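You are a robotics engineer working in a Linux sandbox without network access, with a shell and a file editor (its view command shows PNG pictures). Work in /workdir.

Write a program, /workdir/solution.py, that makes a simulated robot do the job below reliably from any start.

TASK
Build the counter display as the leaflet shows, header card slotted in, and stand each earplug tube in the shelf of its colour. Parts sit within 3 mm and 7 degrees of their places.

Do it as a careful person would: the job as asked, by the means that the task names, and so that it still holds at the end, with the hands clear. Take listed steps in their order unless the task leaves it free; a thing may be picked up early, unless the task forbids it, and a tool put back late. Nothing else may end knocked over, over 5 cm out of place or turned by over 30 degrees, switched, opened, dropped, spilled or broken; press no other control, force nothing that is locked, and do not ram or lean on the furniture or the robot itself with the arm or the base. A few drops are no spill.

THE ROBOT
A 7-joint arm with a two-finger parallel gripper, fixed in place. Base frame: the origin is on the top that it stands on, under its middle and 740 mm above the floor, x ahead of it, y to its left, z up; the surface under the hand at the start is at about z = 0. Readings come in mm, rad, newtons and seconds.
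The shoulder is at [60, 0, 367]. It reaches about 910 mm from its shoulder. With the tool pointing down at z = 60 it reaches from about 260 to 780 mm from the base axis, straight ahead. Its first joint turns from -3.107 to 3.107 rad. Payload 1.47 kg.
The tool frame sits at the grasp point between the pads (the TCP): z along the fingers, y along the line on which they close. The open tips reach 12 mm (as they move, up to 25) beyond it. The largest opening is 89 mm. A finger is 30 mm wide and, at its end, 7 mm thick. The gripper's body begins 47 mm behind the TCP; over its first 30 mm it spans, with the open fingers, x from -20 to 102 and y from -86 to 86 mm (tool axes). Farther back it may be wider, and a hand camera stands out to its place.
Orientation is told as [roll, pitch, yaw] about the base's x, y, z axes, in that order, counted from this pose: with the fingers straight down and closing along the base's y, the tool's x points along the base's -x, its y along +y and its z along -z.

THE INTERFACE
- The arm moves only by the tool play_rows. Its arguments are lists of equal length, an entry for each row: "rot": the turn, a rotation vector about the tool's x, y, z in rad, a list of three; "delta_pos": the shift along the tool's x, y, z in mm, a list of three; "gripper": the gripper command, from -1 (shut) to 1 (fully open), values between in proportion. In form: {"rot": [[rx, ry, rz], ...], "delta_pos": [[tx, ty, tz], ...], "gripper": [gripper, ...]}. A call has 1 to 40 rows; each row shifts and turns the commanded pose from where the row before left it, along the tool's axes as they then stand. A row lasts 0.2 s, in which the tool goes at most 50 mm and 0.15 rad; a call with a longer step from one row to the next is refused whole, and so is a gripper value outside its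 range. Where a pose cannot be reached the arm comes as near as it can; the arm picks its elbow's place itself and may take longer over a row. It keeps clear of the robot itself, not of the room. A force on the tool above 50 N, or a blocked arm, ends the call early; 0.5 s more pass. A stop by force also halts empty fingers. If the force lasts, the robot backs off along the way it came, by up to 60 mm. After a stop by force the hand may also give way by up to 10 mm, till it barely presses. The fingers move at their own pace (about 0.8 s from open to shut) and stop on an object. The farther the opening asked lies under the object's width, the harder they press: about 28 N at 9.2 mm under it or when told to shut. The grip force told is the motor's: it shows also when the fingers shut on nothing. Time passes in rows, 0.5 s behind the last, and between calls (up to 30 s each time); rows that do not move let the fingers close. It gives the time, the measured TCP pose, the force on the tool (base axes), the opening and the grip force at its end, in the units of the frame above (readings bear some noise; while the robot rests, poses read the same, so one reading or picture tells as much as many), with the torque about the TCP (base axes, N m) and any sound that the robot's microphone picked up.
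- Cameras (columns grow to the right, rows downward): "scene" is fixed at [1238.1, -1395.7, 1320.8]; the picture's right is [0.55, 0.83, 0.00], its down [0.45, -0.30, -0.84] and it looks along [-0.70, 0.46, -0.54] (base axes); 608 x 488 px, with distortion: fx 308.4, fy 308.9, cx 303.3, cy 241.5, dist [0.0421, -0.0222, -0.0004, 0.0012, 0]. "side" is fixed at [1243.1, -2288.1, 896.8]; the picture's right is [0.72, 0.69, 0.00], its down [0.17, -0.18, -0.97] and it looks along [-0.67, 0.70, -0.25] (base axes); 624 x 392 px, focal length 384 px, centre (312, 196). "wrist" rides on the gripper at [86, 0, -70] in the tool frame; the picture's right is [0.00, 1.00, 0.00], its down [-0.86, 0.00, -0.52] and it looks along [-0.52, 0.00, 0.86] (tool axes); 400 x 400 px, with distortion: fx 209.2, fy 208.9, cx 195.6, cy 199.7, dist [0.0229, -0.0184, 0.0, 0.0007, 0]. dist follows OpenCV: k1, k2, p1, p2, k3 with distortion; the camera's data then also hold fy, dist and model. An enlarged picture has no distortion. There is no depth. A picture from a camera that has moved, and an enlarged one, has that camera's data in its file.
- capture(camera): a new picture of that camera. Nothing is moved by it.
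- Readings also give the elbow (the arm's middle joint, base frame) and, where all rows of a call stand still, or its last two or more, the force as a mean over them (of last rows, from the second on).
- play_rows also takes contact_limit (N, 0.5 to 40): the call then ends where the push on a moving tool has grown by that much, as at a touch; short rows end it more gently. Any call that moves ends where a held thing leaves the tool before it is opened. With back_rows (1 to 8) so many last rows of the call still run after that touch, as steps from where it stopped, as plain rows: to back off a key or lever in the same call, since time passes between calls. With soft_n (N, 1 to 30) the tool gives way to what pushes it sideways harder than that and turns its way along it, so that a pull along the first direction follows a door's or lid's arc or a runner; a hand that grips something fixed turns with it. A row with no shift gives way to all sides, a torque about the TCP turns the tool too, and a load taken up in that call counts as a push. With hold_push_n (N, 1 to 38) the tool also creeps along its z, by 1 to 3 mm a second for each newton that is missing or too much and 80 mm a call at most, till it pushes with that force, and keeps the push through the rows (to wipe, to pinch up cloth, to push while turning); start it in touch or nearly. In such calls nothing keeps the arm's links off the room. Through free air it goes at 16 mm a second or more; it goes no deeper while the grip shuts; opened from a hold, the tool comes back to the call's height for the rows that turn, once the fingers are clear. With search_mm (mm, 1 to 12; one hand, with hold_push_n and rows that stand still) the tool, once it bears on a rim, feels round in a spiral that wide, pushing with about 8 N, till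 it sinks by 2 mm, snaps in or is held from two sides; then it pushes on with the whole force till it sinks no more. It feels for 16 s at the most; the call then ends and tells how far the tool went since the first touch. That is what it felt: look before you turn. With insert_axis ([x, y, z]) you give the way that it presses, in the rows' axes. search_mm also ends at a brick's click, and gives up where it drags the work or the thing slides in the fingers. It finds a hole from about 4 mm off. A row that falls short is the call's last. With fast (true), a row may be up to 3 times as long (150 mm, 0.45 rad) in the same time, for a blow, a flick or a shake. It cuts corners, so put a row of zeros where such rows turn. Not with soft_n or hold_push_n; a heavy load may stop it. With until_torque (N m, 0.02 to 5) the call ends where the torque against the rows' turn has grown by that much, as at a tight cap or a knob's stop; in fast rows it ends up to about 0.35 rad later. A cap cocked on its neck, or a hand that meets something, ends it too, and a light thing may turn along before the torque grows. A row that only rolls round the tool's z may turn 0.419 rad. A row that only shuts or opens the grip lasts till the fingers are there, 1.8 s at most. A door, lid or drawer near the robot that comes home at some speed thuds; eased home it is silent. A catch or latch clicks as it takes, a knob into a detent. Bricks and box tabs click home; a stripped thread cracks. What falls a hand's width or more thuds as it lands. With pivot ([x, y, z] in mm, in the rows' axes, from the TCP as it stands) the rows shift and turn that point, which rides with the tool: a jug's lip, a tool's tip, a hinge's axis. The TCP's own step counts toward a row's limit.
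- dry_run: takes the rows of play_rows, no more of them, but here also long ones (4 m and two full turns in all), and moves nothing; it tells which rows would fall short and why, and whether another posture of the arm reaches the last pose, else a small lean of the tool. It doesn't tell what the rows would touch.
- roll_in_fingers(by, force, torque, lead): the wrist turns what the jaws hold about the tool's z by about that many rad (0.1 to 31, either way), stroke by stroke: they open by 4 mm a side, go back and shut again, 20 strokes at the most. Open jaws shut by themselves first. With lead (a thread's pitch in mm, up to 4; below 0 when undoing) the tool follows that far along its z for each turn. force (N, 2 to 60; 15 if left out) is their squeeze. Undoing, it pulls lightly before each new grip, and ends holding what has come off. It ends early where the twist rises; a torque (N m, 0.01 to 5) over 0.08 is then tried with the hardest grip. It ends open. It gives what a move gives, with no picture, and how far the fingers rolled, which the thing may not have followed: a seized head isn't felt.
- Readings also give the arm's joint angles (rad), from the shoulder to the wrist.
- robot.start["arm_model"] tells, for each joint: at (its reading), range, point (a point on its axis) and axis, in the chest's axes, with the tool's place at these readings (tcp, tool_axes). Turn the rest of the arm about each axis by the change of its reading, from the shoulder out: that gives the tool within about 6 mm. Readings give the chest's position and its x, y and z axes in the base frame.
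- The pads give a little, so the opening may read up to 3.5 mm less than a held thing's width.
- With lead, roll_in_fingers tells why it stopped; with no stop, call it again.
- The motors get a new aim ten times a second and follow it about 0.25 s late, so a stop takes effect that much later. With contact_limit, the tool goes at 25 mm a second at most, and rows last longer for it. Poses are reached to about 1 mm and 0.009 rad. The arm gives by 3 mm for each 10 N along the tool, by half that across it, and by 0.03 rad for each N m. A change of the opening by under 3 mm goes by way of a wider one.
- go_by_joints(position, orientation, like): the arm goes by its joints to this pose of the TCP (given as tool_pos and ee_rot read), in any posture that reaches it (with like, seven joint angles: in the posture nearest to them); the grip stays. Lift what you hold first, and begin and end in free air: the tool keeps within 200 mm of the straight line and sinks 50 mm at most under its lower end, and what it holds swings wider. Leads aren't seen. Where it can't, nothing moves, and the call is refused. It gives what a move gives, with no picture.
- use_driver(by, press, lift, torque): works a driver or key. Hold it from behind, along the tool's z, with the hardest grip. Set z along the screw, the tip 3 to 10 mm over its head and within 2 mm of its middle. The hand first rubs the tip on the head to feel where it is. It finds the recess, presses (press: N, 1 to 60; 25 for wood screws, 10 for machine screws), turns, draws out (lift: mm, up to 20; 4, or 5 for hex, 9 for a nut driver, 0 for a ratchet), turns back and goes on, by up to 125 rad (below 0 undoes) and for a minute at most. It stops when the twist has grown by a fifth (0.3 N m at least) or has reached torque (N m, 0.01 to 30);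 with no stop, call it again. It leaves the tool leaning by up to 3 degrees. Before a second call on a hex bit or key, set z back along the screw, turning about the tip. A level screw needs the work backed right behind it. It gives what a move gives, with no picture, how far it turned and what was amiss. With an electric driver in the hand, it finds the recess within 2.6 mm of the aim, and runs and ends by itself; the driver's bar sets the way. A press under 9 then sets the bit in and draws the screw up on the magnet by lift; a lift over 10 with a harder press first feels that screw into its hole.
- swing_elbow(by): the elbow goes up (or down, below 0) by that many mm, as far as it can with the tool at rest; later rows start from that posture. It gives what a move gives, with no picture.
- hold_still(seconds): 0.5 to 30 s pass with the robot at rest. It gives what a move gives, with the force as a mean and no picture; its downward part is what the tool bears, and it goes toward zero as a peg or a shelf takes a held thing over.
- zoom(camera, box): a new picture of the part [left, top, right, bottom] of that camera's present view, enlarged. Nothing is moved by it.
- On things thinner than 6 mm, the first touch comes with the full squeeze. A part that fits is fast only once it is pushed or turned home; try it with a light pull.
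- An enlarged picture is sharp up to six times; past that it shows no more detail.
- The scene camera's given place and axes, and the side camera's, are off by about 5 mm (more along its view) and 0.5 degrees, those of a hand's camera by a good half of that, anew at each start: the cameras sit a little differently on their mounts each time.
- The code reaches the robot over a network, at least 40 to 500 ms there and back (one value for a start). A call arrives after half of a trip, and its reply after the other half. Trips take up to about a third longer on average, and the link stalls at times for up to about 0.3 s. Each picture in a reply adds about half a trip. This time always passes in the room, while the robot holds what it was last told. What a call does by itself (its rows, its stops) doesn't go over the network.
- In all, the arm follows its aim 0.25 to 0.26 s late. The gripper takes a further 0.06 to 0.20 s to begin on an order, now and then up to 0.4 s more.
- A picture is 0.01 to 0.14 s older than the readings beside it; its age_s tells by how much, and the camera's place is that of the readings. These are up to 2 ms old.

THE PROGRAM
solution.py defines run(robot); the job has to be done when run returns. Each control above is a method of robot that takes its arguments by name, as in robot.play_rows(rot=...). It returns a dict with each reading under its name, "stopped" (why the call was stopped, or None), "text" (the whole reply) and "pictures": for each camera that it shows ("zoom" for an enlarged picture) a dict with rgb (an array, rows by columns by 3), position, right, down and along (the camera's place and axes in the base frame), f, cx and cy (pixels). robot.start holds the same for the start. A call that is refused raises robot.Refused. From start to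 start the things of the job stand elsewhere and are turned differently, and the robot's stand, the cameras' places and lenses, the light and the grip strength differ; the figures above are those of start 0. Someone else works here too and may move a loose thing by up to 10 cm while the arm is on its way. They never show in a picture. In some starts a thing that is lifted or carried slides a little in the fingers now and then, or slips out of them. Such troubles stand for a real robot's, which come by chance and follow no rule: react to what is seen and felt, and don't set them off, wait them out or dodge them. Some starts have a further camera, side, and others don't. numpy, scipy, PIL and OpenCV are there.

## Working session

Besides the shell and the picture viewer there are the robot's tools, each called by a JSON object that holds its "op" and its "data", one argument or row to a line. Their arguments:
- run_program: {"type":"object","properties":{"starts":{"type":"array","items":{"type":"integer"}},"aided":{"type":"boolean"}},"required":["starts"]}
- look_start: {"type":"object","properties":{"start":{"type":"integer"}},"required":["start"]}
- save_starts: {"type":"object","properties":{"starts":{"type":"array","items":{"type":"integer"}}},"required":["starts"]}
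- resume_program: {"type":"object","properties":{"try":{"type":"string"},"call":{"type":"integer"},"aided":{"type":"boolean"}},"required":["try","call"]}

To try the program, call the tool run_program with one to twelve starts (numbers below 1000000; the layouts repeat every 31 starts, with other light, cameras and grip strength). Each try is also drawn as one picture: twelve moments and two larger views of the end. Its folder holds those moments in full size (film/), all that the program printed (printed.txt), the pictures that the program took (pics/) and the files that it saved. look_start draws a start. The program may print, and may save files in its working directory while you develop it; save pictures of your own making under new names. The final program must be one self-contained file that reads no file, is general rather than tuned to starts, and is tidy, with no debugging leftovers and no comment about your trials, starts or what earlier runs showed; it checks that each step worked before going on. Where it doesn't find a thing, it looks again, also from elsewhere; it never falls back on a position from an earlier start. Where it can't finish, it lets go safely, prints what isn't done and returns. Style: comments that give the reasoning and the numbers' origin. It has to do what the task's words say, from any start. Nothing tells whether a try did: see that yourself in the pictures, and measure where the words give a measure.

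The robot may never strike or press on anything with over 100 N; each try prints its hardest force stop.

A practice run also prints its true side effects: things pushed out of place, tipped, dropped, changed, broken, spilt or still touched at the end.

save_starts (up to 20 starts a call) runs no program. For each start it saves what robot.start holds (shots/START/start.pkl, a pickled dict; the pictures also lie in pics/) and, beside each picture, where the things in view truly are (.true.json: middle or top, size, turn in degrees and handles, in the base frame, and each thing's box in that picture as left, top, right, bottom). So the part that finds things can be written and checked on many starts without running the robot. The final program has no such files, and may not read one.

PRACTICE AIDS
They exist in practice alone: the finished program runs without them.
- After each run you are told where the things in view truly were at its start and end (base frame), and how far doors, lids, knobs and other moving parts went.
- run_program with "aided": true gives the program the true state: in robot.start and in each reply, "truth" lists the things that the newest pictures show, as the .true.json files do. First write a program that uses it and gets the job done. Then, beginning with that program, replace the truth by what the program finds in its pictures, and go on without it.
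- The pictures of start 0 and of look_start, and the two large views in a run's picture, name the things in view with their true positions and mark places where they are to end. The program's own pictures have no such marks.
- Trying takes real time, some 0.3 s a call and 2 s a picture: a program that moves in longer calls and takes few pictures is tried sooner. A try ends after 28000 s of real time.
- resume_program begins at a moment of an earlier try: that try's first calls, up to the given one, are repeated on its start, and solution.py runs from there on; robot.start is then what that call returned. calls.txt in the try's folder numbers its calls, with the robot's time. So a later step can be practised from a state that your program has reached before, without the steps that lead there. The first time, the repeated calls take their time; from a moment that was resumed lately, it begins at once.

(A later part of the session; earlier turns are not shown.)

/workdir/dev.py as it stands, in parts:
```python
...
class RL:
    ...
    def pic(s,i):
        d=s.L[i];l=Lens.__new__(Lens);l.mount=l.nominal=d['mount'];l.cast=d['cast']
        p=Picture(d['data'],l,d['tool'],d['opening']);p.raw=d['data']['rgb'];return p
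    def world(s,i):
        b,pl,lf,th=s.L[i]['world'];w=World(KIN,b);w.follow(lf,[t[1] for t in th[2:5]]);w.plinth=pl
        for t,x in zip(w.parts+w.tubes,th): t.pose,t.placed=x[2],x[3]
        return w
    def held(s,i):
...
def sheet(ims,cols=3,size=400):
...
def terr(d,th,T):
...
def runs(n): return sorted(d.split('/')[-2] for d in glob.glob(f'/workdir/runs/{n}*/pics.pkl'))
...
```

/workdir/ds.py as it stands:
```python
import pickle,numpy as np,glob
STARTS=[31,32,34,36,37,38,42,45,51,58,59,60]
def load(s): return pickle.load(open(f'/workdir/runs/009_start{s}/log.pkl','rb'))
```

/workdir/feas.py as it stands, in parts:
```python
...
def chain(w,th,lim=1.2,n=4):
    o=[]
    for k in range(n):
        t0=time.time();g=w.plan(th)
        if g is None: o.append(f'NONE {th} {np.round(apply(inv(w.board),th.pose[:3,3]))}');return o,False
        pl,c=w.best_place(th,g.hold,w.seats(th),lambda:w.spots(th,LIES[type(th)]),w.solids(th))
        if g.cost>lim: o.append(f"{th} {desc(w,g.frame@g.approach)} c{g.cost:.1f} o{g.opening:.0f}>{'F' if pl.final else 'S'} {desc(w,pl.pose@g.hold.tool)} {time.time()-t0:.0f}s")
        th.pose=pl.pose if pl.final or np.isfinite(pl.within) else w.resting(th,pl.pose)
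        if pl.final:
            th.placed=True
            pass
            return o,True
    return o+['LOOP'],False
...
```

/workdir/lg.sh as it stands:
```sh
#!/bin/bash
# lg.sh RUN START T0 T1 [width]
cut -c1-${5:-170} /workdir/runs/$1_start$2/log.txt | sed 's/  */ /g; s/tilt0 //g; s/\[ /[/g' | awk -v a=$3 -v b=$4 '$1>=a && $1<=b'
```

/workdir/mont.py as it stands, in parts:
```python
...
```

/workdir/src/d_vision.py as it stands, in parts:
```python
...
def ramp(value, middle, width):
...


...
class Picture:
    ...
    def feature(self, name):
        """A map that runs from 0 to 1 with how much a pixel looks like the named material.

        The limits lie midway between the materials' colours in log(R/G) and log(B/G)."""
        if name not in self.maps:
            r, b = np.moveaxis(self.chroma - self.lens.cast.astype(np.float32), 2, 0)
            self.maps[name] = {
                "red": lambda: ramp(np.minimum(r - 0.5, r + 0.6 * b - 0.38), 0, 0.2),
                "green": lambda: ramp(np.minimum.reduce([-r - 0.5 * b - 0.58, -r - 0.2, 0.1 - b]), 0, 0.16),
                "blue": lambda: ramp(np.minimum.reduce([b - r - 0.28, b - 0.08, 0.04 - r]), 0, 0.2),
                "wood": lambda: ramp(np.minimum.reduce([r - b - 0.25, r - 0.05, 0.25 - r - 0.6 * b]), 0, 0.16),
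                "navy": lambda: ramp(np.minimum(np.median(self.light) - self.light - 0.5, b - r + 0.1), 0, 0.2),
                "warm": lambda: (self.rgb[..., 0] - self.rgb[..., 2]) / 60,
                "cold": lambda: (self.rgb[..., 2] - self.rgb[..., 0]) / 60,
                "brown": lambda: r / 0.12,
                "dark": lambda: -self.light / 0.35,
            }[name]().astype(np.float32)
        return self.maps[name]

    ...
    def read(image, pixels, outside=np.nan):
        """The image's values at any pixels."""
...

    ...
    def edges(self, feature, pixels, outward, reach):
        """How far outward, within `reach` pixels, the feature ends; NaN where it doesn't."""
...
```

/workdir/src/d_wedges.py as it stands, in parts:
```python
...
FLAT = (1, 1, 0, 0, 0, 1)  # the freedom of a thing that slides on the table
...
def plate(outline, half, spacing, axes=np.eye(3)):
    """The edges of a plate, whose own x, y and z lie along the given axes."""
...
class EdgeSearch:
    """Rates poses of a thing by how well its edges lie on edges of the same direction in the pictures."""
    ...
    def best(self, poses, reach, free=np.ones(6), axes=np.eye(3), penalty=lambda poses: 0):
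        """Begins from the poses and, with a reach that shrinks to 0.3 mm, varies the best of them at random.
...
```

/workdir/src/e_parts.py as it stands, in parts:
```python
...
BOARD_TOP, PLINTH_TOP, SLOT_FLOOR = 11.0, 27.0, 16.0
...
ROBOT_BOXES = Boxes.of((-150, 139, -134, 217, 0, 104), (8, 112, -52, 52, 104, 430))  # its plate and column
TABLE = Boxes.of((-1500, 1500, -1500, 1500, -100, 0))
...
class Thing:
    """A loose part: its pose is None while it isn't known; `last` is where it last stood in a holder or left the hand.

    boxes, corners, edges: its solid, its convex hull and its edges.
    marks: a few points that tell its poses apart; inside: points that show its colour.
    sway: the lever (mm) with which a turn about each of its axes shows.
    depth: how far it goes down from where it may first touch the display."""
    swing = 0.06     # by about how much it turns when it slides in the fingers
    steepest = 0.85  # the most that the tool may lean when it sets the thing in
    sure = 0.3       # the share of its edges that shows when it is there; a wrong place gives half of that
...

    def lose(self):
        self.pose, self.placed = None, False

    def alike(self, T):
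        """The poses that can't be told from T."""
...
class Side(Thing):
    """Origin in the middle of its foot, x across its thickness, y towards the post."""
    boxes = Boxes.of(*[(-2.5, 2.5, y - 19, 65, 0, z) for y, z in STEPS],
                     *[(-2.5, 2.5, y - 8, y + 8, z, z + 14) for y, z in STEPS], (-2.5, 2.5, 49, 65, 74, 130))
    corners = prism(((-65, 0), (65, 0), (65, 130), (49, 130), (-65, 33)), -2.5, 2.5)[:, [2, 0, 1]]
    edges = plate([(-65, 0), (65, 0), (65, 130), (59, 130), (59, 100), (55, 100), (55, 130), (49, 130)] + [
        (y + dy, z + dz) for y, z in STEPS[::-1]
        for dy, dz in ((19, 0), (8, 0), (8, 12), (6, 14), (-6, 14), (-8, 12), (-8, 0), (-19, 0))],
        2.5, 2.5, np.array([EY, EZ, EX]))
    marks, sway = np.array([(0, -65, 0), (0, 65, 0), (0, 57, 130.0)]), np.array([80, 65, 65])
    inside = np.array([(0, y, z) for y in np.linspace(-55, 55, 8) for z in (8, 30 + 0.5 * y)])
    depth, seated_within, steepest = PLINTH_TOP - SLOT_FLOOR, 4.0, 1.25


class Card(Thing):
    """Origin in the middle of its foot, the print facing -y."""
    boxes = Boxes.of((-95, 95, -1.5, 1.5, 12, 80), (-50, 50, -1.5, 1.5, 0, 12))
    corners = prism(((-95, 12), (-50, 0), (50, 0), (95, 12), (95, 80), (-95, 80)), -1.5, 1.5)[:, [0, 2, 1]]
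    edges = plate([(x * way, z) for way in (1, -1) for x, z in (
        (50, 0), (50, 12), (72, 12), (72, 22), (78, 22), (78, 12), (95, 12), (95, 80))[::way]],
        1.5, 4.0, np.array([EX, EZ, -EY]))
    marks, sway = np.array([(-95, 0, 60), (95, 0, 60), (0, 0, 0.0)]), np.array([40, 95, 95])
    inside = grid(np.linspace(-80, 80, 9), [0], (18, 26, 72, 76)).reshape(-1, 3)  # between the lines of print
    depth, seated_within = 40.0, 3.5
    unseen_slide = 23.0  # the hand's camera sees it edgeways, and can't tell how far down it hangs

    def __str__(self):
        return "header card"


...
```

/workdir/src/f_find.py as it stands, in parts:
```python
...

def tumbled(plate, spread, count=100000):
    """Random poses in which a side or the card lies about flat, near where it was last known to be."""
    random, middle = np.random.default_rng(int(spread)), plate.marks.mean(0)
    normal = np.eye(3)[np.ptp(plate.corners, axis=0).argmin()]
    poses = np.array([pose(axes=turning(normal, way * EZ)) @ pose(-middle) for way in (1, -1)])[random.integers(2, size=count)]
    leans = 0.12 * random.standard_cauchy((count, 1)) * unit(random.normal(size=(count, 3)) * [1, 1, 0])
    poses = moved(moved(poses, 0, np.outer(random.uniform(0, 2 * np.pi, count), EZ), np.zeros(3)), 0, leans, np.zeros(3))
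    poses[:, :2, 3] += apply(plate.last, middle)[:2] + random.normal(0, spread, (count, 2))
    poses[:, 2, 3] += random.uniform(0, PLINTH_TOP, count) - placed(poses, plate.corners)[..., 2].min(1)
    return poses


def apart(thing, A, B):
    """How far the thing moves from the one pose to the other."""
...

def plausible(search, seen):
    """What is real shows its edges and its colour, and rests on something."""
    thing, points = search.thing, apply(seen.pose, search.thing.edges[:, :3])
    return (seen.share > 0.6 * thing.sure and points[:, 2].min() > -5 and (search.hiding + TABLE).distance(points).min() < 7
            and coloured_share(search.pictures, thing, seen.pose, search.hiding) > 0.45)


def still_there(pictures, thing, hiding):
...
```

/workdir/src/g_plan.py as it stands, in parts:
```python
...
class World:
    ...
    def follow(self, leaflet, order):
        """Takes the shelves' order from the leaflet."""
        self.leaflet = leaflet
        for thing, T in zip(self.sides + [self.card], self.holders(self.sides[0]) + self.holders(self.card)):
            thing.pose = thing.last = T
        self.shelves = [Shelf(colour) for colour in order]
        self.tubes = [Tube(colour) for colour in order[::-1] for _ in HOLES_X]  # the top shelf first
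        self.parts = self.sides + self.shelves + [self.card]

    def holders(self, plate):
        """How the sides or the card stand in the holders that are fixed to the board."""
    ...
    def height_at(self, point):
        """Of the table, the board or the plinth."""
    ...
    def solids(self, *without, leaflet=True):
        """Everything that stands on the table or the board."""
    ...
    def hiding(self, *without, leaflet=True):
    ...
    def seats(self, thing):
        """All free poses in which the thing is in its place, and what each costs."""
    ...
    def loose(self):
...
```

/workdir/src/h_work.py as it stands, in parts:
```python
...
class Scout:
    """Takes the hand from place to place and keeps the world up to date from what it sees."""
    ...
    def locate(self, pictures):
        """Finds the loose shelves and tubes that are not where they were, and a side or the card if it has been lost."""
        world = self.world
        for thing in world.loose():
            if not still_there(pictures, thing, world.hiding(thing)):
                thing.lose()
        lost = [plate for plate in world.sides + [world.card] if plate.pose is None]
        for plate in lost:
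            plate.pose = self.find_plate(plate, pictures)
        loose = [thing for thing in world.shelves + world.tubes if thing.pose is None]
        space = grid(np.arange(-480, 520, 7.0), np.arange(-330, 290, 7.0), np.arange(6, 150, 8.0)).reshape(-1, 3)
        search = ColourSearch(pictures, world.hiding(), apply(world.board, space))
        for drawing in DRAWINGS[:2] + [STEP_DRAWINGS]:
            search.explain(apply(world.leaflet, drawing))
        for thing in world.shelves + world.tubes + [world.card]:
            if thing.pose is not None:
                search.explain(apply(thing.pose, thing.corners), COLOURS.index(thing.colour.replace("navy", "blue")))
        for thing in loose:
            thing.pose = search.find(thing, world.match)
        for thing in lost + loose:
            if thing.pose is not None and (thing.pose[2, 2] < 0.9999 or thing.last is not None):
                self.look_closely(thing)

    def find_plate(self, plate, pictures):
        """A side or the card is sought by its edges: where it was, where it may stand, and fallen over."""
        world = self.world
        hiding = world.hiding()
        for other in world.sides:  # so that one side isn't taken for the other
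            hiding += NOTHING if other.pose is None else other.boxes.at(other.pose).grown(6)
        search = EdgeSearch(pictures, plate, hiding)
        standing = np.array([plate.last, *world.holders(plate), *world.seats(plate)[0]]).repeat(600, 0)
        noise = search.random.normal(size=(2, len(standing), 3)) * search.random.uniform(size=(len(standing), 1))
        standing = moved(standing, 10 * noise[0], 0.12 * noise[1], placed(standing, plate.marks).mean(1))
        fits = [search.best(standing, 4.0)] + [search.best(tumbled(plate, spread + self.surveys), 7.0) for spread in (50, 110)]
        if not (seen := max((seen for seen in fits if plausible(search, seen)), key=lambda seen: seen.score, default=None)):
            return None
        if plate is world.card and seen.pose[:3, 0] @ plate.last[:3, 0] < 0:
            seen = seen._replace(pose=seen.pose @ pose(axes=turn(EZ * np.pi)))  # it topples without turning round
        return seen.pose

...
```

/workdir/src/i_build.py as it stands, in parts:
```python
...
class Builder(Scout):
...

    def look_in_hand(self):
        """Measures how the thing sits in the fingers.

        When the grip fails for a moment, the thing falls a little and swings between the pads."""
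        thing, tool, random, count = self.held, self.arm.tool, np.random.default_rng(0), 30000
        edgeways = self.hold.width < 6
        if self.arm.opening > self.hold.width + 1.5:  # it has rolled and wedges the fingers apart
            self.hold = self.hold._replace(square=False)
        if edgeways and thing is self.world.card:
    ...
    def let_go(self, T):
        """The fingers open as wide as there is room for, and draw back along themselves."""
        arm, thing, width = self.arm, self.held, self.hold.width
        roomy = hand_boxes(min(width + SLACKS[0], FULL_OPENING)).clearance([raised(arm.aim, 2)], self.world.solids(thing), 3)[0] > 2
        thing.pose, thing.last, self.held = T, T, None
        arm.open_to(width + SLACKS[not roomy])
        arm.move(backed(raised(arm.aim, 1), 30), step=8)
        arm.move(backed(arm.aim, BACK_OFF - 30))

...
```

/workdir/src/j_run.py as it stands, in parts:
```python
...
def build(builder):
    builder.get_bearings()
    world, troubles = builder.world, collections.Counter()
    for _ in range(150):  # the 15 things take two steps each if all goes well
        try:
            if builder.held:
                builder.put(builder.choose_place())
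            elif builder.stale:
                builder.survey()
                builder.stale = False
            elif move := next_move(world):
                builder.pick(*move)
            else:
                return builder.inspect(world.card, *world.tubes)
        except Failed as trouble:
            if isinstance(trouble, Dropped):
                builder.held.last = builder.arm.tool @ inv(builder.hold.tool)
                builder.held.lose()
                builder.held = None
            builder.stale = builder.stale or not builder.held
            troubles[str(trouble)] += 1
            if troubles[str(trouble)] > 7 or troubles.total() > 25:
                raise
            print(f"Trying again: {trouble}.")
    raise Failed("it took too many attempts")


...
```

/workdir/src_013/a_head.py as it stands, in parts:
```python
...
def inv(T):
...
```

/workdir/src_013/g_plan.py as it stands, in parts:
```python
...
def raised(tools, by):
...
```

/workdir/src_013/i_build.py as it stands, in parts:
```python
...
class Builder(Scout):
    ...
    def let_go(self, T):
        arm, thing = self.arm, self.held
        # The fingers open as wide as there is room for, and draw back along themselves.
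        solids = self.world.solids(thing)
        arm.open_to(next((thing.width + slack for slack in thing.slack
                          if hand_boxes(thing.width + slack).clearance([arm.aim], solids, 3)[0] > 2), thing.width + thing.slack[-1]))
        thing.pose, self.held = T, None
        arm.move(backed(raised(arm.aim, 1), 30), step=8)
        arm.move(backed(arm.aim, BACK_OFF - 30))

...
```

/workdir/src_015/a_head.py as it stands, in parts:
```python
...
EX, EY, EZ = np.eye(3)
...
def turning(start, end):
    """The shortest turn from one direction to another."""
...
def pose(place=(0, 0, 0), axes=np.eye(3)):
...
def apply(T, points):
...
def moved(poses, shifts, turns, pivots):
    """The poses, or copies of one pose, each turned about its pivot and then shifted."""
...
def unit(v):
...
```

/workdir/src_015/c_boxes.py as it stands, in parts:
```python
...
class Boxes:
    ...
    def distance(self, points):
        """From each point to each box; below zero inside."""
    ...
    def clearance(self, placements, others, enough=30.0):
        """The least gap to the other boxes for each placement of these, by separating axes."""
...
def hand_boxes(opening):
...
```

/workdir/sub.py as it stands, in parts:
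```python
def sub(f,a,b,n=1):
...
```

```bash
cd /workdir && ./lg.sh 017 65 0 800 150 | grep -v plausible | head -50; ls runs/017_start65 runs/017_start65/film
```

```text
 114 close red shelf #17 0.43/2073 [384. -63.4 13.5] tilt8 yaw70 [err [-0.1 0.2 0.5] tilt 8/7]
 140 close green tube #20 0.53/513 [313.4 166.8 9. ] tilt90 yaw-135 [err [0.3 -0. 0. ] tilt 90/90]
 157 close red tube #23 0.57/496 [-35.6 -164. 9. ] tilt90v yaw-135 [err [-0.3 0.6 0. ] tilt 90/90]
 157 LOCATE 11 red shelf [384. -63.4 13.5] tilt8 yaw70; green shelf [228.1 63.4 18.5] yaw157; blue shelf [225.6 -39.7 18.5] yaw1; b
 157 PICK wood side [-170. 0. 11.] yaw0 tool [-170. 17. 91.6] tilt0v yaw-90 cost 0.0 open 18 call 90
 187 picked 4.9
 192 SABOTAGE
 192 !!!! Trying again: sabotage.
 263 close wood side #34 0.34/583 [-70.8 1.9 26. ] tilt78v yaw-180 [err [215.9 -9.9 -52.9] tilt 102/34]
 263 LOCATE 8 red shelf [384. -63.4 13.5] tilt8 yaw70; green shelf [228.1 63.4 18.5] yaw157; blue shelf [225.6 -39.7 18.5] yaw1; bl
 263 PICK wood side [-250. -0. 11.] yaw0 tool [-250. 17. 91.6] tilt0v yaw-90 cost 0.0 open 18 call 145
 290 !!!! Trying again: the fingers did not get hold of the wood side.
 369 close wood side #45 0.14/2280 None 
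 387 close green tube #48 0.51/519 [-214.8 -61.3 20. ] tilt90v yaw-135 [err [-0.4 -0.2 -0. ] tilt 90/90]
 405 close red tube #51 0.51/497 [-35.4 -164.2 9. ] tilt90v yaw-135 [err [-0.2 0.4 0. ] tilt 90/90]
 405 LOCATE 8 red shelf [384. -63.4 13.5] tilt8 yaw70; green shelf [228.1 63.4 18.5] yaw157; blue shelf [225.6 -39.7 18.5] yaw1; bl
 405 !!!! Trying again: the wood side was not found.
 477 close wood side #62 0.37/1594 [-249.1 -0.3 10. ] tilt8 yaw0 [err [0.6 0.1 -1.6] tilt 8/8]
 495 close green tube #65 0.52/519 [-214.5 -61.2 20. ] tilt90v yaw-135 [err [-0.2 -0.1 -0. ] tilt 90/90]
 495 LOCATE 8 red shelf [384. -63.4 13.5] tilt8 yaw70; green shelf [228.1 63.4 18.5] yaw157; blue shelf [225.6 -39.7 18.5] yaw1; bl
 495 PICK wood side [-249.1 -0.3 10. ] tilt8 yaw0 tool [-260.8 16.9 89.8] tilt8v yaw-90 cost 1.4 open 18 call 278
 522 !!!! Trying again: the fingers did not get hold of the wood side.
 593 close wood side #76 0.23/659 [16.1 -62. 14.2] tilt90v yaw179 [err [239.2 -8.7 -52. ] tilt 90/34]
 608 close green tube #79 0.53/517 [-214.7 -61.4 20. ] tilt90v yaw-135 [err [-0.4 -0.3 -0. ] tilt 90/90]
 608 LOCATE 8 red shelf [384. -63.4 13.5] tilt8 yaw70; green shelf [228.1 63.4 18.5] yaw157; blue shelf [225.6 -39.7 18.5] yaw1; bl
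 608 !!!! Trying again: there is no way to grasp the wood side.
 701 close wood side #90 0.27/865 [-80. 14.9 23.2] tilt87v yaw142 [err [208. 3.8 -46. ] tilt 93/34]
 720 close wood side #93 0.28/531 [14.3 -66.7 17.5] tilt90v yaw175 [err [237.4 -13.5 -48.9] tilt 90/34]
 736 close green tube #96 0.52/517 [-214.8 -61.2 20. ] tilt90v yaw-135 [err [-0.4 -0.1 -0. ] tilt 90/90]
 736 LOCATE 8 red shelf [384. -63.4 13.5] tilt8 yaw70; green shelf [228.1 63.4 18.5] yaw157; blue shelf [225.6 -39.7 18.5] yaw1; bl
 736 !!!! Trying again: there is no way to grasp the wood side.
runs/017_start65:
calls.txt
film
film.png
log.txt
pics
pics.pkl
printed.txt
solution.py

runs/017_start65/film:
00_0s.png
01_36s.png
02_104s.png
03_171s.png
04_276s.png
05_391s.png
06_622s.png
07_859s.png
08_1093s.png
09_1304s.png
10_1615s.png
11_1895s.png
```

```bash
cd /workdir && cat > t.py <<'E'
from dev import *
ims=[]
for run,idx in (('017_start65',None),('017_start71',None),('017_start72',None)):
    R=RL(run)
    k=[i for i,d in enumerate(R.L) if d['tag'].startswith('survey') and 'look_closely' not in d['tag']][:8]
    print(run,k,[ (t['name'],np.round(apply(inv(R.L[k[5]]['world'][0]),t['centre'])),t.get('tilt')) for t in R.L[k[5]]['truth'] if 'side' in t['name']])
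    for i in (k[4],k[5],k[6],k[7]): ims.append(Image.fromarray(np.clip(R.pic(i).rgb*1.3,0,255).astype(np.uint8)))
sheet(ims,4,400)
E
python3 t.py
```

```text
017_start65 [24, 25, 26, 27, 28, 29, 30, 31] [('stepped side', array([-259.,   -0.,   76.]), 8), ('stepped side', array([-223.,   12.,   66.]), 34)]
017_start71 [15, 16, 17, 18, 19, 20, 21, 22] [('stepped side', array([-259.,   -0.,   76.]), 8), ('stepped side', array([-226.,    2.,   69.]), 29)]
017_start72 [18, 19, 20, 21, 22, 23, 24, 25] [('stepped side', array([-259.,   -1.,   76.]), 9), ('stepped side', array([-235.,   21.,   52.]), 53)]
```

View /workdir/v/a.png

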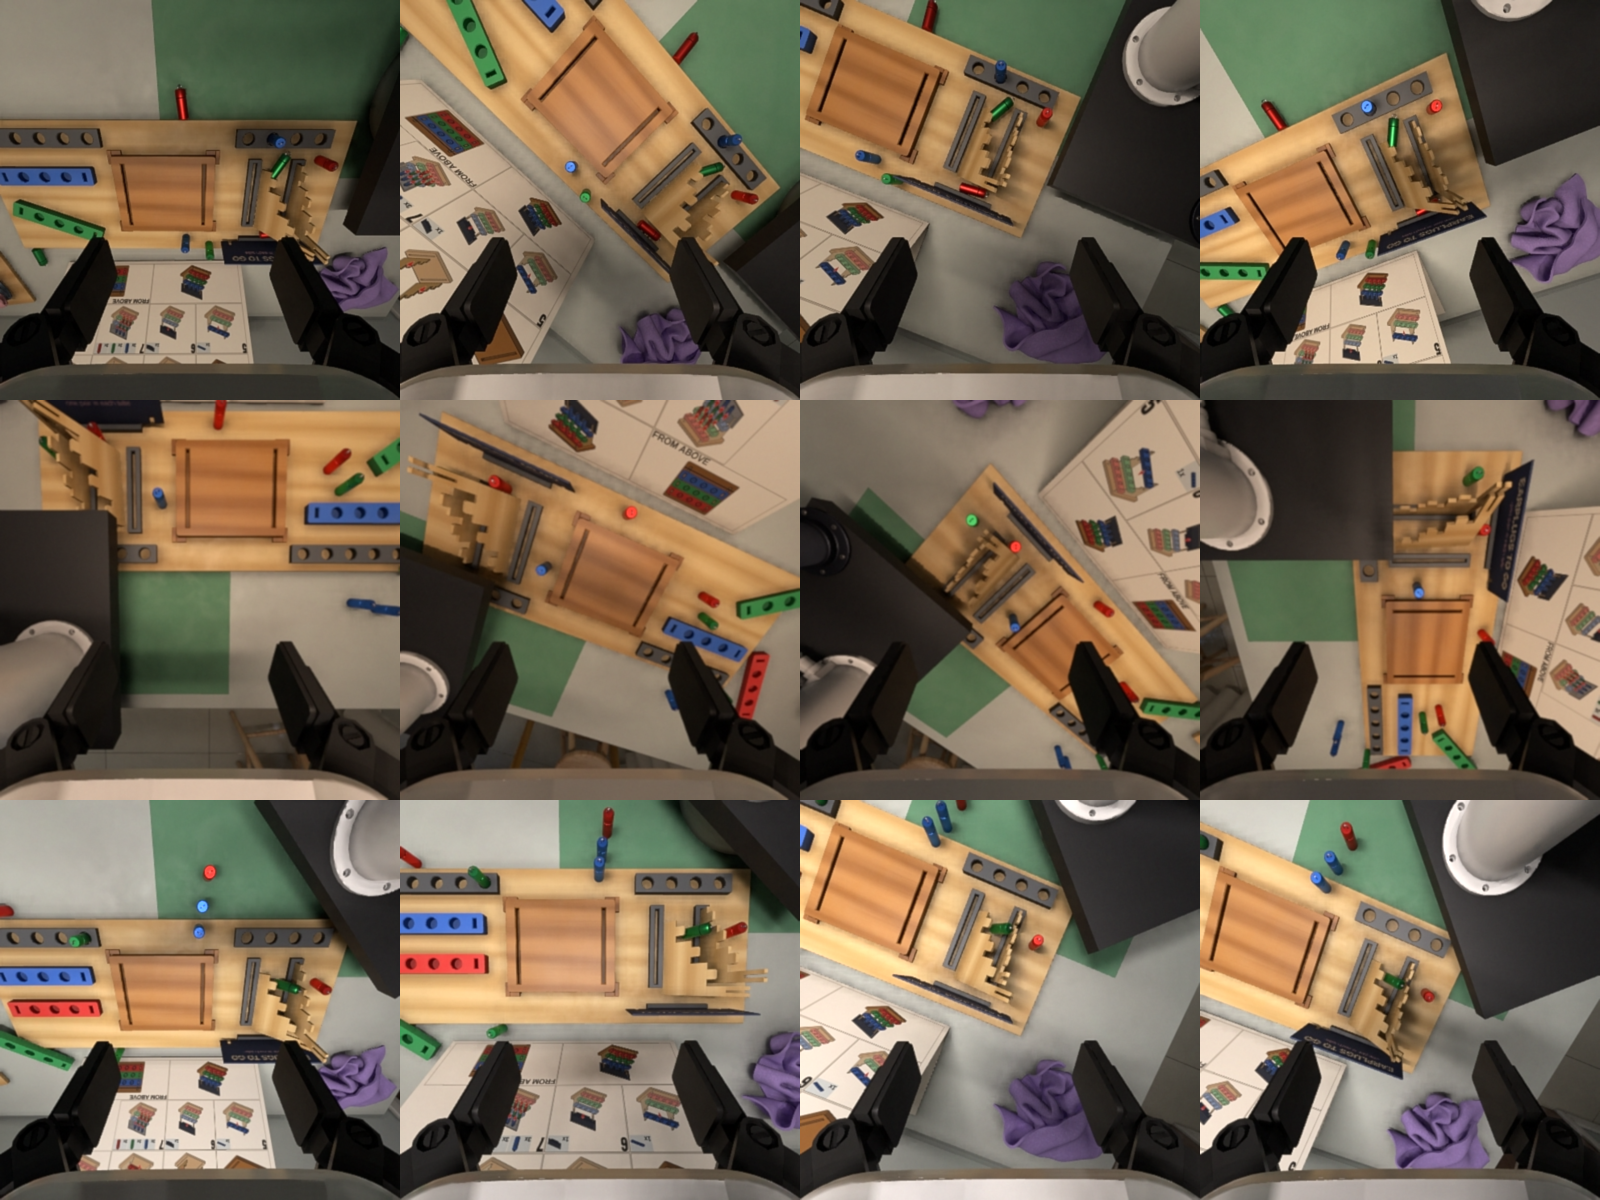

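```bash
cd /workdir && tail -22 runs/017_start65/log.txt | cut -c1-140 | grep -v plausible | tail -18; ./lg.sh 017 72 150 900 150 | grep -v -e plausible -e tube| head -24; cat loc.py
```

```text
    build(builder)
    ~~~~~^^^^^^^^^
  File "solution.py", line 1825, in build
    builder.survey()
    ~~~~~~~~~~~~~~^^
  File "solution.py", line 1914, in new
    try: r = old(self, *a, **k)
             ~~~^^^^^^^^^^^^^^^
  File "solution.py", line 1507, in survey
    self.check_plinth(pictures, self.world.hiding(), 2.5)
    ~~~~~~~~~~~~~~~~~^^^^^^^^^^^^^^^^^^^^^^^^^^^^^^^^^^^^
  File "solution.py", line 1563, in check_plinth
    board = fit(pictures, BOARD_SHAPES, world.board, leeway, (5, 3, 1.5), hiding)
  File "solution.py", line 508, in fit
    lens, T = pictures[0].lens, guess.copy()
              ~~~~~~~~^^^
IndexError: list index out of range
  1895 cpu 627 calls 1009 pics 248
 214 close wood side #28 0.33/1801 [-183.5 20.2 11.6] tilt52 yaw1 [err [0.3 -0. -0.6] tilt 52/53]
 214 LOCATE 8 red shelf [225.7 30.7 18.5] yaw-0; green shelf [314.6 141.9 18.3] tilt9 yaw-37; blue shelf [225.6 -39.7 18.5] yaw0; bl
 214 PICK wood side [-250. 0. 11.] yaw0 tool [-250. 17. 91.6] tilt0v yaw-90 cost 0.7 open 18 call 122
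 236 !!!! Trying again: the fingers did not get hold of the wood side.
 291 close wood side #39 0.28/540 [-71. 1.9 25.4] tilt78v yaw177 [err [227.9 -18.3 -39.7] tilt 102/53]
 301 LOCATE 8 red shelf [225.7 30.7 18.5] yaw-0; green shelf [314.6 141.9 18.3] tilt9 yaw-37; blue shelf [225.6 -39.7 18.5] yaw0; bl
 301 PICK wood side [-183.5 20.2 11.6] tilt52 yaw1 tool [-269.5 77.9 103.3] tilt17v yaw0 cost 3.4 open 29 call 180
 324 again #43 0.33/795 [-0.4 1.3 0. ] [err [0.6 0.1 -0.6] tilt 52/53]
 329 !!!! Trying again: the fingers did not get hold of the wood side.
 399 close wood side #54 0.29/2002 [-181.7 26. 14.1] tilt55 yaw-3 [err [0.3 0.1 -0.7] tilt 55/53]
 421 LOCATE 8 red shelf [225.7 30.7 18.5] yaw-0; green shelf [314.6 141.9 18.3] tilt9 yaw-37; blue shelf [225.6 -39.7 18.5] yaw0; bl
 421 PICK wood side [-181.7 26. 14.1] tilt55 yaw-3 tool [-270.7 82.9 109.6] tilt11v yaw179 cost 5.4 open 29 call 246
 445 !!!! Trying again: the wood side is no longer where it was seen.
 464 REFUSED go_by_joints it found no way ther [-1.08, -0.44, 0.02, 2.56, 0.51, 1.21, -2.08] [-1.15, -0.82, 0.0, 2.85, 0.46, 1.33, -2.1] [292. -
 508 close wood side #69 0.16/2351 None 
 539 LOCATE 8 red shelf [225.7 30.7 18.5] yaw-0; green shelf [314.6 141.9 18.3] tilt9 yaw-37; blue shelf [225.6 -39.7 18.5] yaw0; bl
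 539 !!!! Trying again: the wood side was not found.
 555 REFUSED go_by_joints it found no way ther [-1.0, -0.19, -0.04, 2.4, 0.51, 1.12, -2.1] [-1.19, -0.73, 0.0, 2.77, 0.33, 1.46, -2.46] [323. -2
 555 REFUSED go_by_joints it found no way ther [-1.0, -0.19, -0.04, 2.4, 0.51, 1.12, -2.1] [-1.24, -0.88, 0.0, 2.87, 0.44, 1.39, -2.15] [323. -2
 555 REFUSED go_by_joints it found no way ther [-1.0, -0.19, -0.04, 2.4, 0.51, 1.12, -2.1] [-1.13, -0.77, 0.0, 2.82, 0.47, 1.29, -2.09] [323. -2
 611 close wood side #82 0.33/532 [49.9 -0.8 23.5] tilt84v yaw-15 [err [249.5 -30. -30. ] tilt 96/58]
 627 close green shelf #85 0.44/2227 [293.1 145.7 18.1] tilt9 yaw-37 [err [0.5 0.1 0.1] tilt 9/9]
 627 LOCATE 8 red shelf [205.8 31.8 18.5] yaw-179; green shelf [293.1 145.7 18.1] tilt9 yaw-37; blue shelf [206.2 -38. 18.5] yaw1; 
 627 !!!! Trying again: there is no way to grasp the wood side.
from dev import *
# offline check of the first locate of logged runs against the truth
def first(run,verbose=True):
    r=RL(run);i0=[i for i,d in enumerate(r.L) if d['world'] and d['world'][3]][0]
    w=r.world(i0);Bi=inv(w.board);d=r.L[i0]
    for t in w.shelves+w.tubes: t.pose=None
    P=[]
    for i in range(i0):
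        if i in range(11,15): continue
        p=r.pic(i);p.lens.mount,p.lens.cast=d['mount'],d['cast'];P.append(p)
    s=Scout.__new__(Scout);s.world=w;s.surveys=0;s.look_closely=lambda t:None
    t0=time.time();s.locate(P);t0=time.time()-t0
    tr={}
    for x in r.L[:i0]:
        for t in x['truth'] or []: tr[t['name'],tuple(np.round(t['centre'],-1))]=t
    tr=dict(truth=list(tr.values()));o=[]
    for t in w.shelves+w.tubes:
        if t.pose is None: o.append(f'{t} NONE');continue
        e,a,b=min((terr(tr,t,T) for T in ([t.pose,t.pose@pose(axes=turn(EX*np.pi))] if t in w.tubes else [t.pose])),key=lambda x:np.linalg.norm(x[0]))
        if np.linalg.norm(e)>2.5 or abs(min(a,180-a)-min(b,180-b))>6: o.append(f'{t} {apply(Bi,t.pose[:3,3]).round()} e{e.round(1)} {a:.0f}/{b}')
    print(run,len(P),f'{t0:.0f}s',o,flush=True)
if __name__=='__main__':
    for n in sys.argv[1:]:
        for run in runs(n): first(run)
```

```bash
cd /workdir && cat > t.py <<'E'
from dev import *
R=RL('017_start65');d=R.L[-1];w=R.world(len(R.L)-1)
print(apply(inv(w.board),d['tool'][:3,3]),d['tool'][:3,3],d['opening'])
for nm,b in (('robot',ROBOT_BOXES),('solids',w.solids()),('floor',w.floor)):
    print(nm,hand_boxes(89).clearance([d['tool']],b,60))
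E
python3 t.py; tail -12 runs/017_start65/calls.txt | cut -c1-200; grep -c . runs/017_start65/calls.txt; sed -n 80,120p dev.py
```

```text
[-191.8    92.71  138.85] [278.3 272.9 138.9] 88.6
robot [60.]
solids [33.39]
floor [60.]
998 1862.1 s go_by_joints
999 1864.0 s play_rows
1000 1865.0 s play_rows
1001 1865.2 s zoom
1002 1866.8 s go_by_joints
1003 1868.2 s go_by_joints
1004 1869.2 s play_rows
1005 1869.4 s zoom
1006 1871.5 s go_by_joints
1007 1872.7 s play_rows
1008 1872.8 s zoom
1009 1894.6 s play_rows
1009
        e=th.edges;eye=apply(inv(T),p.camera[:3,3])
        f=sum(((eye-e[:,:3])*n).sum(1)>0 for n in (e[:,6:9],e[:,9:12]));e=e[(f>=e[:,12])&(f<=e[:,13])]
        for k in (-.25,.25):
          for u in (p.project(apply(T,e[:,:3]+k*e[:,3:6]*e[:,14:]))[0]+.5)*s-.5:
            u=np.round(u).astype(int)
            if (u>=0).all() and (u<400*s).all(): im[u[1],u[0]]=col
    return Image.fromarray(im)
CEN={'Tube': (0, 0, 3.5), 'Side': (0, 0, 65), 'Card': (0, 0, 40), 'Shelf': (0, 0, 0)}
def terr(d,th,T):
    k=type(th).__name__;tr=[t for t in d['truth'] or [] if k.lower() in t['name']]
    if not tr: return np.full(3,np.nan),np.nan,np.nan
    c=apply(T,CEN[k]);t=min(tr,key=lambda t:np.linalg.norm(t['centre']-c))
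    return c-t['centre'],np.degrees(np.arccos(np.clip(T[2,2],-1,1))),t.get('tilt') or 0
def runs(n): return sorted(d.split('/')[-2] for d in glob.glob(f'/workdir/runs/{n}*/pics.pkl'))
KIN=Kinematics(pickle.load(open('/workdir/shots/0/start.pkl','rb')))
def why(w,th):
    solids=w.solids(th);frames=th.alike(th.pose)
    for H in HOLDS[type(th)]:
        tools=(frames[:,None]@H.tools).reshape(-1,4,4)
        lean=np.arccos(np.clip(-tools[:,2,2],-1,1));tools=tools[lean<1.05];lean=lean[lean<1.05]
        if not len(tools): continue
        wd=H.width;op=min(89,H.span+8)
        room=np.min([hand_boxes(g).clearance(raised(P,2),solids+ROBOT_BOXES.grown(10),8) for P,g in ((tools,wd),(tools,op),(backed(tools,25),op),(backed(tools),op),(raised(tools,LIFT),wd))],0)
        h=np.min([hand_boxes(g).clearance(tools,w.floor+solids,3) for g in (wd,op)],0)
        ok=np.all([w.kinematics.inverse(P)[1] for P in (tools,backed(tools),raised(tools,LIFT))],0)
        good=(room>1.5)&(h>-.5)&ok
        print('  w',wd,'room %.1f'%room.max(),((room>1.5)&(h>-.5)).sum(),good.sum(),np.unique(lean[good].round(2)),end=';')
    print()
```

```bash
cd /workdir && cp -r src src_017 && cat > t.py <<'E'
from sub import sub
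sub('d_vision.py','''"navy": lambda: ramp(np.minimum(np.median(self.light) - self.light - 0.5, b - r + 0.1), 0, 0.2),''',
 '''"navy": lambda: ramp(b - r + np.where(self.light < np.median(self.light) - 0.5, 0.1, -0.12), 0, 0.2),''')
sub('e_parts.py','''`last` is where it last stood in a holder or left the hand.''','''`last` is where it was known to be before that.''')
sub('e_parts.py','''    def lose(self):
        self.pose, self.placed = None, False
''','''    def lose(self):
        self.last = self.last if self.pose is None else self.pose
        self.pose, self.placed = None, False
''')
sub('f_find.py','''def tumbled(plate, spread, count=100000):
    """Random poses in which a side or the card lies about flat, near where it was last known to be."""
    random, middle = np.random.default_rng(int(spread)), plate.marks.mean(0)
    normal = np.eye(3)[np.ptp(plate.corners, axis=0).argmin()]
    poses = np.array([pose(axes=turning(normal, way * EZ)) @ pose(-middle) for way in (1, -1)])[random.integers(2, size=count)]
''','''def tipped(plate, T, spread, most, random):
    """Random poses in which a side or the card has shifted from T and tipped over its lower edge by up to `most`."""
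    count, foot = int(2500 * spread * np.sqrt(most)), np.append(apply(T, plate.marks).mean(0)[:2], apply(T, plate.corners)[:, 2].min())
    tips = np.outer(random.uniform(-most, most, count), unit(np.cross(T[:3, :3] @ plate.normal, EZ)))
    shifts, turns = spread * random.normal(size=(2, count, 3))
    return moved(moved(T, 0, tips, foot), shifts * [1, 1, 0.2], turns * [0.003, 0.003, 0.01], foot)


def tumbled(plate, spread, random, count=100000):
    """Random poses in which a side or the card lies about flat, near where it was last known to be."""
    middle = plate.marks.mean(0)
    faces_up = np.array([pose(axes=turning(plate.normal, way * EZ)) @ pose(-middle) for way in (1, -1)])
    poses = faces_up[random.integers(2, size=count)]
''')
sub('f_find.py','''    """What is real shows its edges and its colour, and rests on something."""
    thing, points = search.thing, apply(seen.pose, search.thing.edges[:, :3])
    return (seen.share > 0.6 * thing.sure and points[:, 2].min() > -5 and (search.hiding + TABLE).distance(points).min() < 7
''','''    """What is real shows its edges and its colour, and rests on something without being sunk in it."""
    thing, solids = search.thing, search.hiding + TABLE
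    points, middle = apply(seen.pose, thing.edges[:, :3]), apply(seen.pose, thing.marks.mean(0))
    return (seen.share > 0.6 * thing.sure and points[:, 2].min() > -5
            and solids.distance(points).min() < 7 and solids.distance(middle).min() > -2
''')
sub('e_parts.py','''    depth, seated_within, steepest = PLINTH_TOP - SLOT_FLOOR, 4.0, 1.25
''','''    normal, depth, seated_within, steepest = EX, PLINTH_TOP - SLOT_FLOOR, 4.0, 1.25
''')
sub('e_parts.py','''    depth, seated_within = 40.0, 3.5
''','''    normal, depth, seated_within = EY, 40.0, 3.5
''')
sub('g_plan.py','''            thing.pose = thing.last = T
''','''            thing.pose = T
''')
sub('h_work.py','''        for thing in world.loose():
            if not still_there(pictures, thing, world.hiding(thing)):
                thing.lose()
        lost = [plate for plate in world.sides + [world.card] if plate.pose is None]
''','''        for thing in world.loose():
            if not still_there(pictures, thing, world.hiding(thing)):
                thing.lose()
        lost = [plate for plate in world.sides + [world.card] if plate.pose is None]
''')
old=open('src/h_work.py').read();a=old.index('        standing = np.array([plate.last');b=old.index('        if not (seen := max(')
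sub('h_work.py',old[a:b],'''        random = np.random.default_rng(self.surveys)
        fits = ([search.best(tipped(plate, T, 4, 0.2, random), 4.0)
                 for T in (plate.last, *world.holders(plate), *world.seats(plate)[0])]
                + [search.best(tipped(plate, plate.last, 18, 1.5, random), 7.0)]
                + [search.best(tumbled(plate, spread, random), 7.0) for spread in (50, 110)])
''')
sub('i_build.py','''        thing.pose, thing.last, self.held = T, T, None
''','''        thing.pose, self.held = T, None
''')
sub('j_run.py','''                builder.held.last = builder.arm.tool @ inv(builder.hold.tool)
                builder.held.lose()
                builder.held = None
''','''                builder.note_drop()
''')
sub('i_build.py','''    def look_in_hand(self):''','''    def note_drop(self):
        """The search for what has slipped out begins under the hand."""
        thing, T, self.held = self.held, self.arm.tool @ inv(self.hold.tool), None
        thing.pose = raised(T, self.world.height_at(T[:3, 3]) - apply(T, thing.corners)[:, 2].min())
        thing.lose()

    def look_in_hand(self):''')
E
python3 t.py; cat > plates.py <<'E'
from dev import *
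# offline: the first survey after each drop of a plate in logged runs
def surveys(R):
    out=[];cur=[]
    for i,d in enumerate(R.L):
        if d['tag']=='survey': cur.append(i)
        elif cur: out.append(cur);cur=[]
        if len(cur)==8: out.append(cur);cur=[]
    return out
def case(run,R,S):
    w=R.world(S[0]);plates=w.sides+[w.card]
    lost=[p for p in plates if p.pose is None]
    return w,plates,lost
def lastpose(R,i,k):
    # in hand at the time of the drop: the hand's pose is not logged, so the grasp place serves
    for j in range(i,-1,-1):
        x=R.L[j]['world'];
        if x and x[3] and x[3][k][2] is not None: return x[3][k][2]
        if not x or not x[3]: break
    w=R.world(i);return (w.holders(w.sides[0])+[None]*3+w.holders(w.card))[k]
if __name__=='__main__':
  for n in sys.argv[1:]:
    for run in runs(n):
        R=RL(run);done=set()
        for S in surveys(R):
            w,plates,lost=case(run,R,S)
            key=tuple(w.parts.index(p) for p in lost)
            if not lost or (5 in key) in done: continue
            done.add(5 in key)
            for p in lost: p.last=lastpose(R,S[0],w.parts.index(p))
            P=[R.pic(i) for i in S];s=Scout.__new__(Scout);s.world=w;s.surveys=1
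            tr=dict(truth=[t for i in S for t in R.L[i]['truth'] or []])
            for p in plates:
                if p.pose is not None and not p.placed:
                    f=EdgeSearch(P,p,w.hiding(p)).best(p.pose,2.5,FLAT)
                    st=still_there(P,p,w.hiding(p));print(run,'  still',p,st,f'{f.share:.2f} {apart(p,f.pose,p.pose):.1f}',terr(tr,p,p.pose))
                    if not st: p.lose();lost.append(p)
            for p in lost:
                t0=time.time();p.pose=s.find_plate(p,P)
                print(run,S[0],p,f'{time.time()-t0:.0f}s',None if p.pose is None else terr(tr,p,p.pose),flush=True)
E
(python3 plates.py 017_start6 > o0.txt 2>&1 & python3 plates.py 017_start7 > o1.txt 2>&1; wait); cat o0.txt o1.txt | sed 's/array//; s/np.float64//; s/\([0-9]\.[0-9][0-9]\)[0-9]*/\1/g'
```

```text
017_start62   still wood side False 0.12 7.4 (([ 8.93,  0.29, -0.04]), (0.00), 8)
017_start62   still header card True 0.28 1.3 (([ 0.08,  0.24, -0.04]), (0.00), 0)
017_start62 18 wood side 26s (([0.1 , 0.33, 1.12]), (86.90), 87)
017_start62 18 wood side 26s (([ 0.89,  0.29, -1.35]), (8.77), 8)
017_start62 124 header card 12s (([ 0.15,  0.18, -0.99]), (69.99), 69)
017_start64   still wood side False 0.13 9.8 (([ 6.53, -6.26, -0.03]), (0.00), 8)
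017_start64   still header card True 0.30 1.2 (([ 0.03,  0.6 , -0.03]), (0.00), 0)
017_start64 15 wood side 27s (([-0.03, -0.3 ,  1.63]), (43.24), 44)
017_start64 15 wood side 27s (([ 0.53, -0.44, -0.58]), (9.33), 8)
017_start64 139 header card 10s (([-2.44, -0.67,  5.35]), (109.32), 110)
017_start65   still wood side False 0.06 4.4 (([9.01, 0.25, 0.05]), (0.00), 8)
017_start65   still header card True 0.31 1.9 (([0.12, 0.21, 0.05]), (0.00), 0)
017_start65 24 wood side 27s (([ 0.05, -0.45,  0.34]), (35.60), 34)
017_start65 24 wood side 27s (([  0.69, -42.09, -48.54]), (89.87), 34)
017_start70   still header card True 0.34 0.9 (([0.21, 0.5 , 0.03]), (0.00), 0)
017_start70 24 wood side 24s (([ 1.35, -1.58, -0.16]), (98.98), 97)
017_start70 63 header card 12s (([-0.6 ,  0.77, -0.78]), (93.30), 94)
017_start71   still wood side False 0.11 8.0 (([8.87, 0.05, 0.02]), (0.00), 8)
017_start71   still header card True 0.28 2.0 (([-0.15,  0.05,  0.02]), (0.00), 0)
017_start71 15 wood side 26s (([0.03, 0.18, 1.43]), (29.08), 29)
017_start71 15 wood side 25s (([ 0.79, -0.16, -0.26]), (7.90), 8)
017_start72   still wood side False 0.11 8.6 (([ 7.05, -6.06, -0.01]), (0.00), 9)
017_start72   still header card True 0.31 1.7 (([ 0.65,  0.61, -0.01]), (0.00), 0)
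017_start72 18 wood side 28s (([ 0.72, -0.44,  0.23]), (53.16), 53)
017_start72 18 wood side 27s (([-25.67, -46.09, -36.19]), (92.06), 53)
017_start75   still wood side True 0.27 0.8 (([ 0.07,  0.1 , -0.01]), (0.00), 0)
017_start75   still header card True 0.30 1.5 (([ 0.1 ,  0.09, -0.02]), (0.00), 0)
017_start75 18 wood side 28s (([-0.01,  0.23,  0.7 ]), (88.64), 90)
017_start75 73 header card 12s (([ 0.41,  1.34, -0.42]), (89.51), 90)
017_start77   still wood side False 0.11 6.3 (([9.02, 0.13, 0.05]), (0.00), 9)
017_start77   still header card True 0.28 0.7 (([0.1 , 0.1 , 0.05]), (0.00), 0)
017_start77 15 wood side 26s (([0.34, 0.12, 0.87]), (43.93), 45)
017_start77 15 wood side 25s (([ 78.11,   4.19, -46.23]), (96.84), 45)
017_start77 90 header card 12s (([-0.15,  1.7 , -1.15]), (89.48), 90)
```

```bash
cd /workdir && cat > t.py <<'E'
from plates import *
import dev
old=dev.plausible
def pl(search,seen):
    r=old(search,seen);T=inv(w.board)@seen.pose
    print('   ',r,f'{seen.share:.2f} {seen.sought:.0f} {seen.score:.0f}',T[:3,3].round(),f'{np.degrees(np.arccos(T[2,2])):.0f}');return r
dev.plausible=pl
ims=[]
for run in sys.argv[1:]:
    R=RL(run);S=surveys(R)[0];w,plates,lost=case(run,R,S)
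    for p in lost: p.last=lastpose(R,S[0],w.parts.index(p))
    P=[R.pic(i) for i in S];s=Scout.__new__(Scout);s.world=w;s.surveys=1
    for p in w.sides: p.lose()
    for p in w.sides: print(run);p.pose=s.find_plate(p,P)
E
(python3 t.py 017_start65 017_start72 > o0.txt 2>&1 & python3 t.py 017_start77 > o1.txt 2>&1; wait); cat o0.txt o1.txt
```

```text
017_start65
    False 0.10 3370 76 [-158.    8.   18.] 17
    False 0.10 3776 84 [-156.    8.   22.] 13
    True 0.20 1836 220 [-249.   -1.   11.] 9
    False 0.13 4219 221 [73.  0. 27.] 12
    False 0.12 4097 171 [-77.   1.  26.] 3
    True 0.32 1941 463 [-185.   11.   13.] 36
    False 0.26 1899 344 [-71.  16.  25.] 94
    False 0.20 2958 344 [ 13. -81.  22.] 91
017_start65
    True 0.22 1554 225 [-249.   -1.   11.] 9
    False 0.09 3780 52 [-157.    5.   20.] 13
    True 0.22 1565 226 [-247.   -1.   12.] 10
    False 0.13 4222 220 [73. -1. 27.] 12
    False 0.10 3881 77 [-76.  10.  28.] 9
    True 0.22 1564 227 [-247.   -0.   11.] 10
    True 0.20 2753 332 [-220.  -95.   17.] 90
    False 0.32 1663 396 [-72.   2.  28.] 98
017_start72
    False 0.09 4136 56 [-159.    2.   19.] 16
    False 0.10 4012 71 [-158.    1.   18.] 17
    False 0.17 2231 207 [-247.    0.   10.] 10
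    False 0.14 3961 246 [74. -2. 27.] 11
    False 0.11 4852 153 [-76.   1.  28.] 4
    True 0.34 3032 778 [-182.   21.   13.] 53
    False 0.29 2265 484 [-71.   3.  26.] 95
    False 0.30 2252 485 [-71.   2.  26.] 95
017_start72
    True 0.19 2004 221 [-248.   -0.   11.] 9
    False 0.09 4510 47 [-157.    6.   20.] 13
    True 0.19 2008 219 [-247.   -1.   11.] 9
    False 0.13 3927 213 [75. -2. 26.] 5
    False 0.12 4849 196 [-74.   1.  27.] 1
    True 0.19 2010 219 [-248.   -0.   11.] 10
    True 0.23 2461 364 [-221.  -95.   18.] 92
    False 0.26 2099 386 [ 5. 61. 15.] 91
017_start77
    False 0.11 3527 106 [-159.    5.   20.] 17
    False 0.10 3593 58 [-168.   -7.   22.] 12
    True 0.22 2064 296 [-249.   -1.   12.] 8
    False 0.13 4139 217 [72.  2. 28.] 17
    False 0.13 4173 191 [-73.  14.  28.] 1
    True 0.34 3737 972 [-169.   -0.   19.] 44
    True 0.34 3741 972 [-169.   -1.   19.] 44
    False 0.20 3703 441 [ 10. -61.  26.] 93
017_start77
    True 0.27 1456 276 [-249.    1.   12.] 9
    False 0.10 3410 54 [-159.    3.   21.] 12
    True 0.27 1460 278 [-248.    1.   12.] 9
    False 0.14 4149 249 [76.  3. 26.] 20
    False 0.13 4465 213 [-73.  -4.  30.] 1
    True 0.27 1455 276 [-249.    1.   12.] 8
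    True 0.20 2887 355 [-71.   2.  26.] 97
    False 0.35 1600 436 [-71.   4.  25.] 95
```

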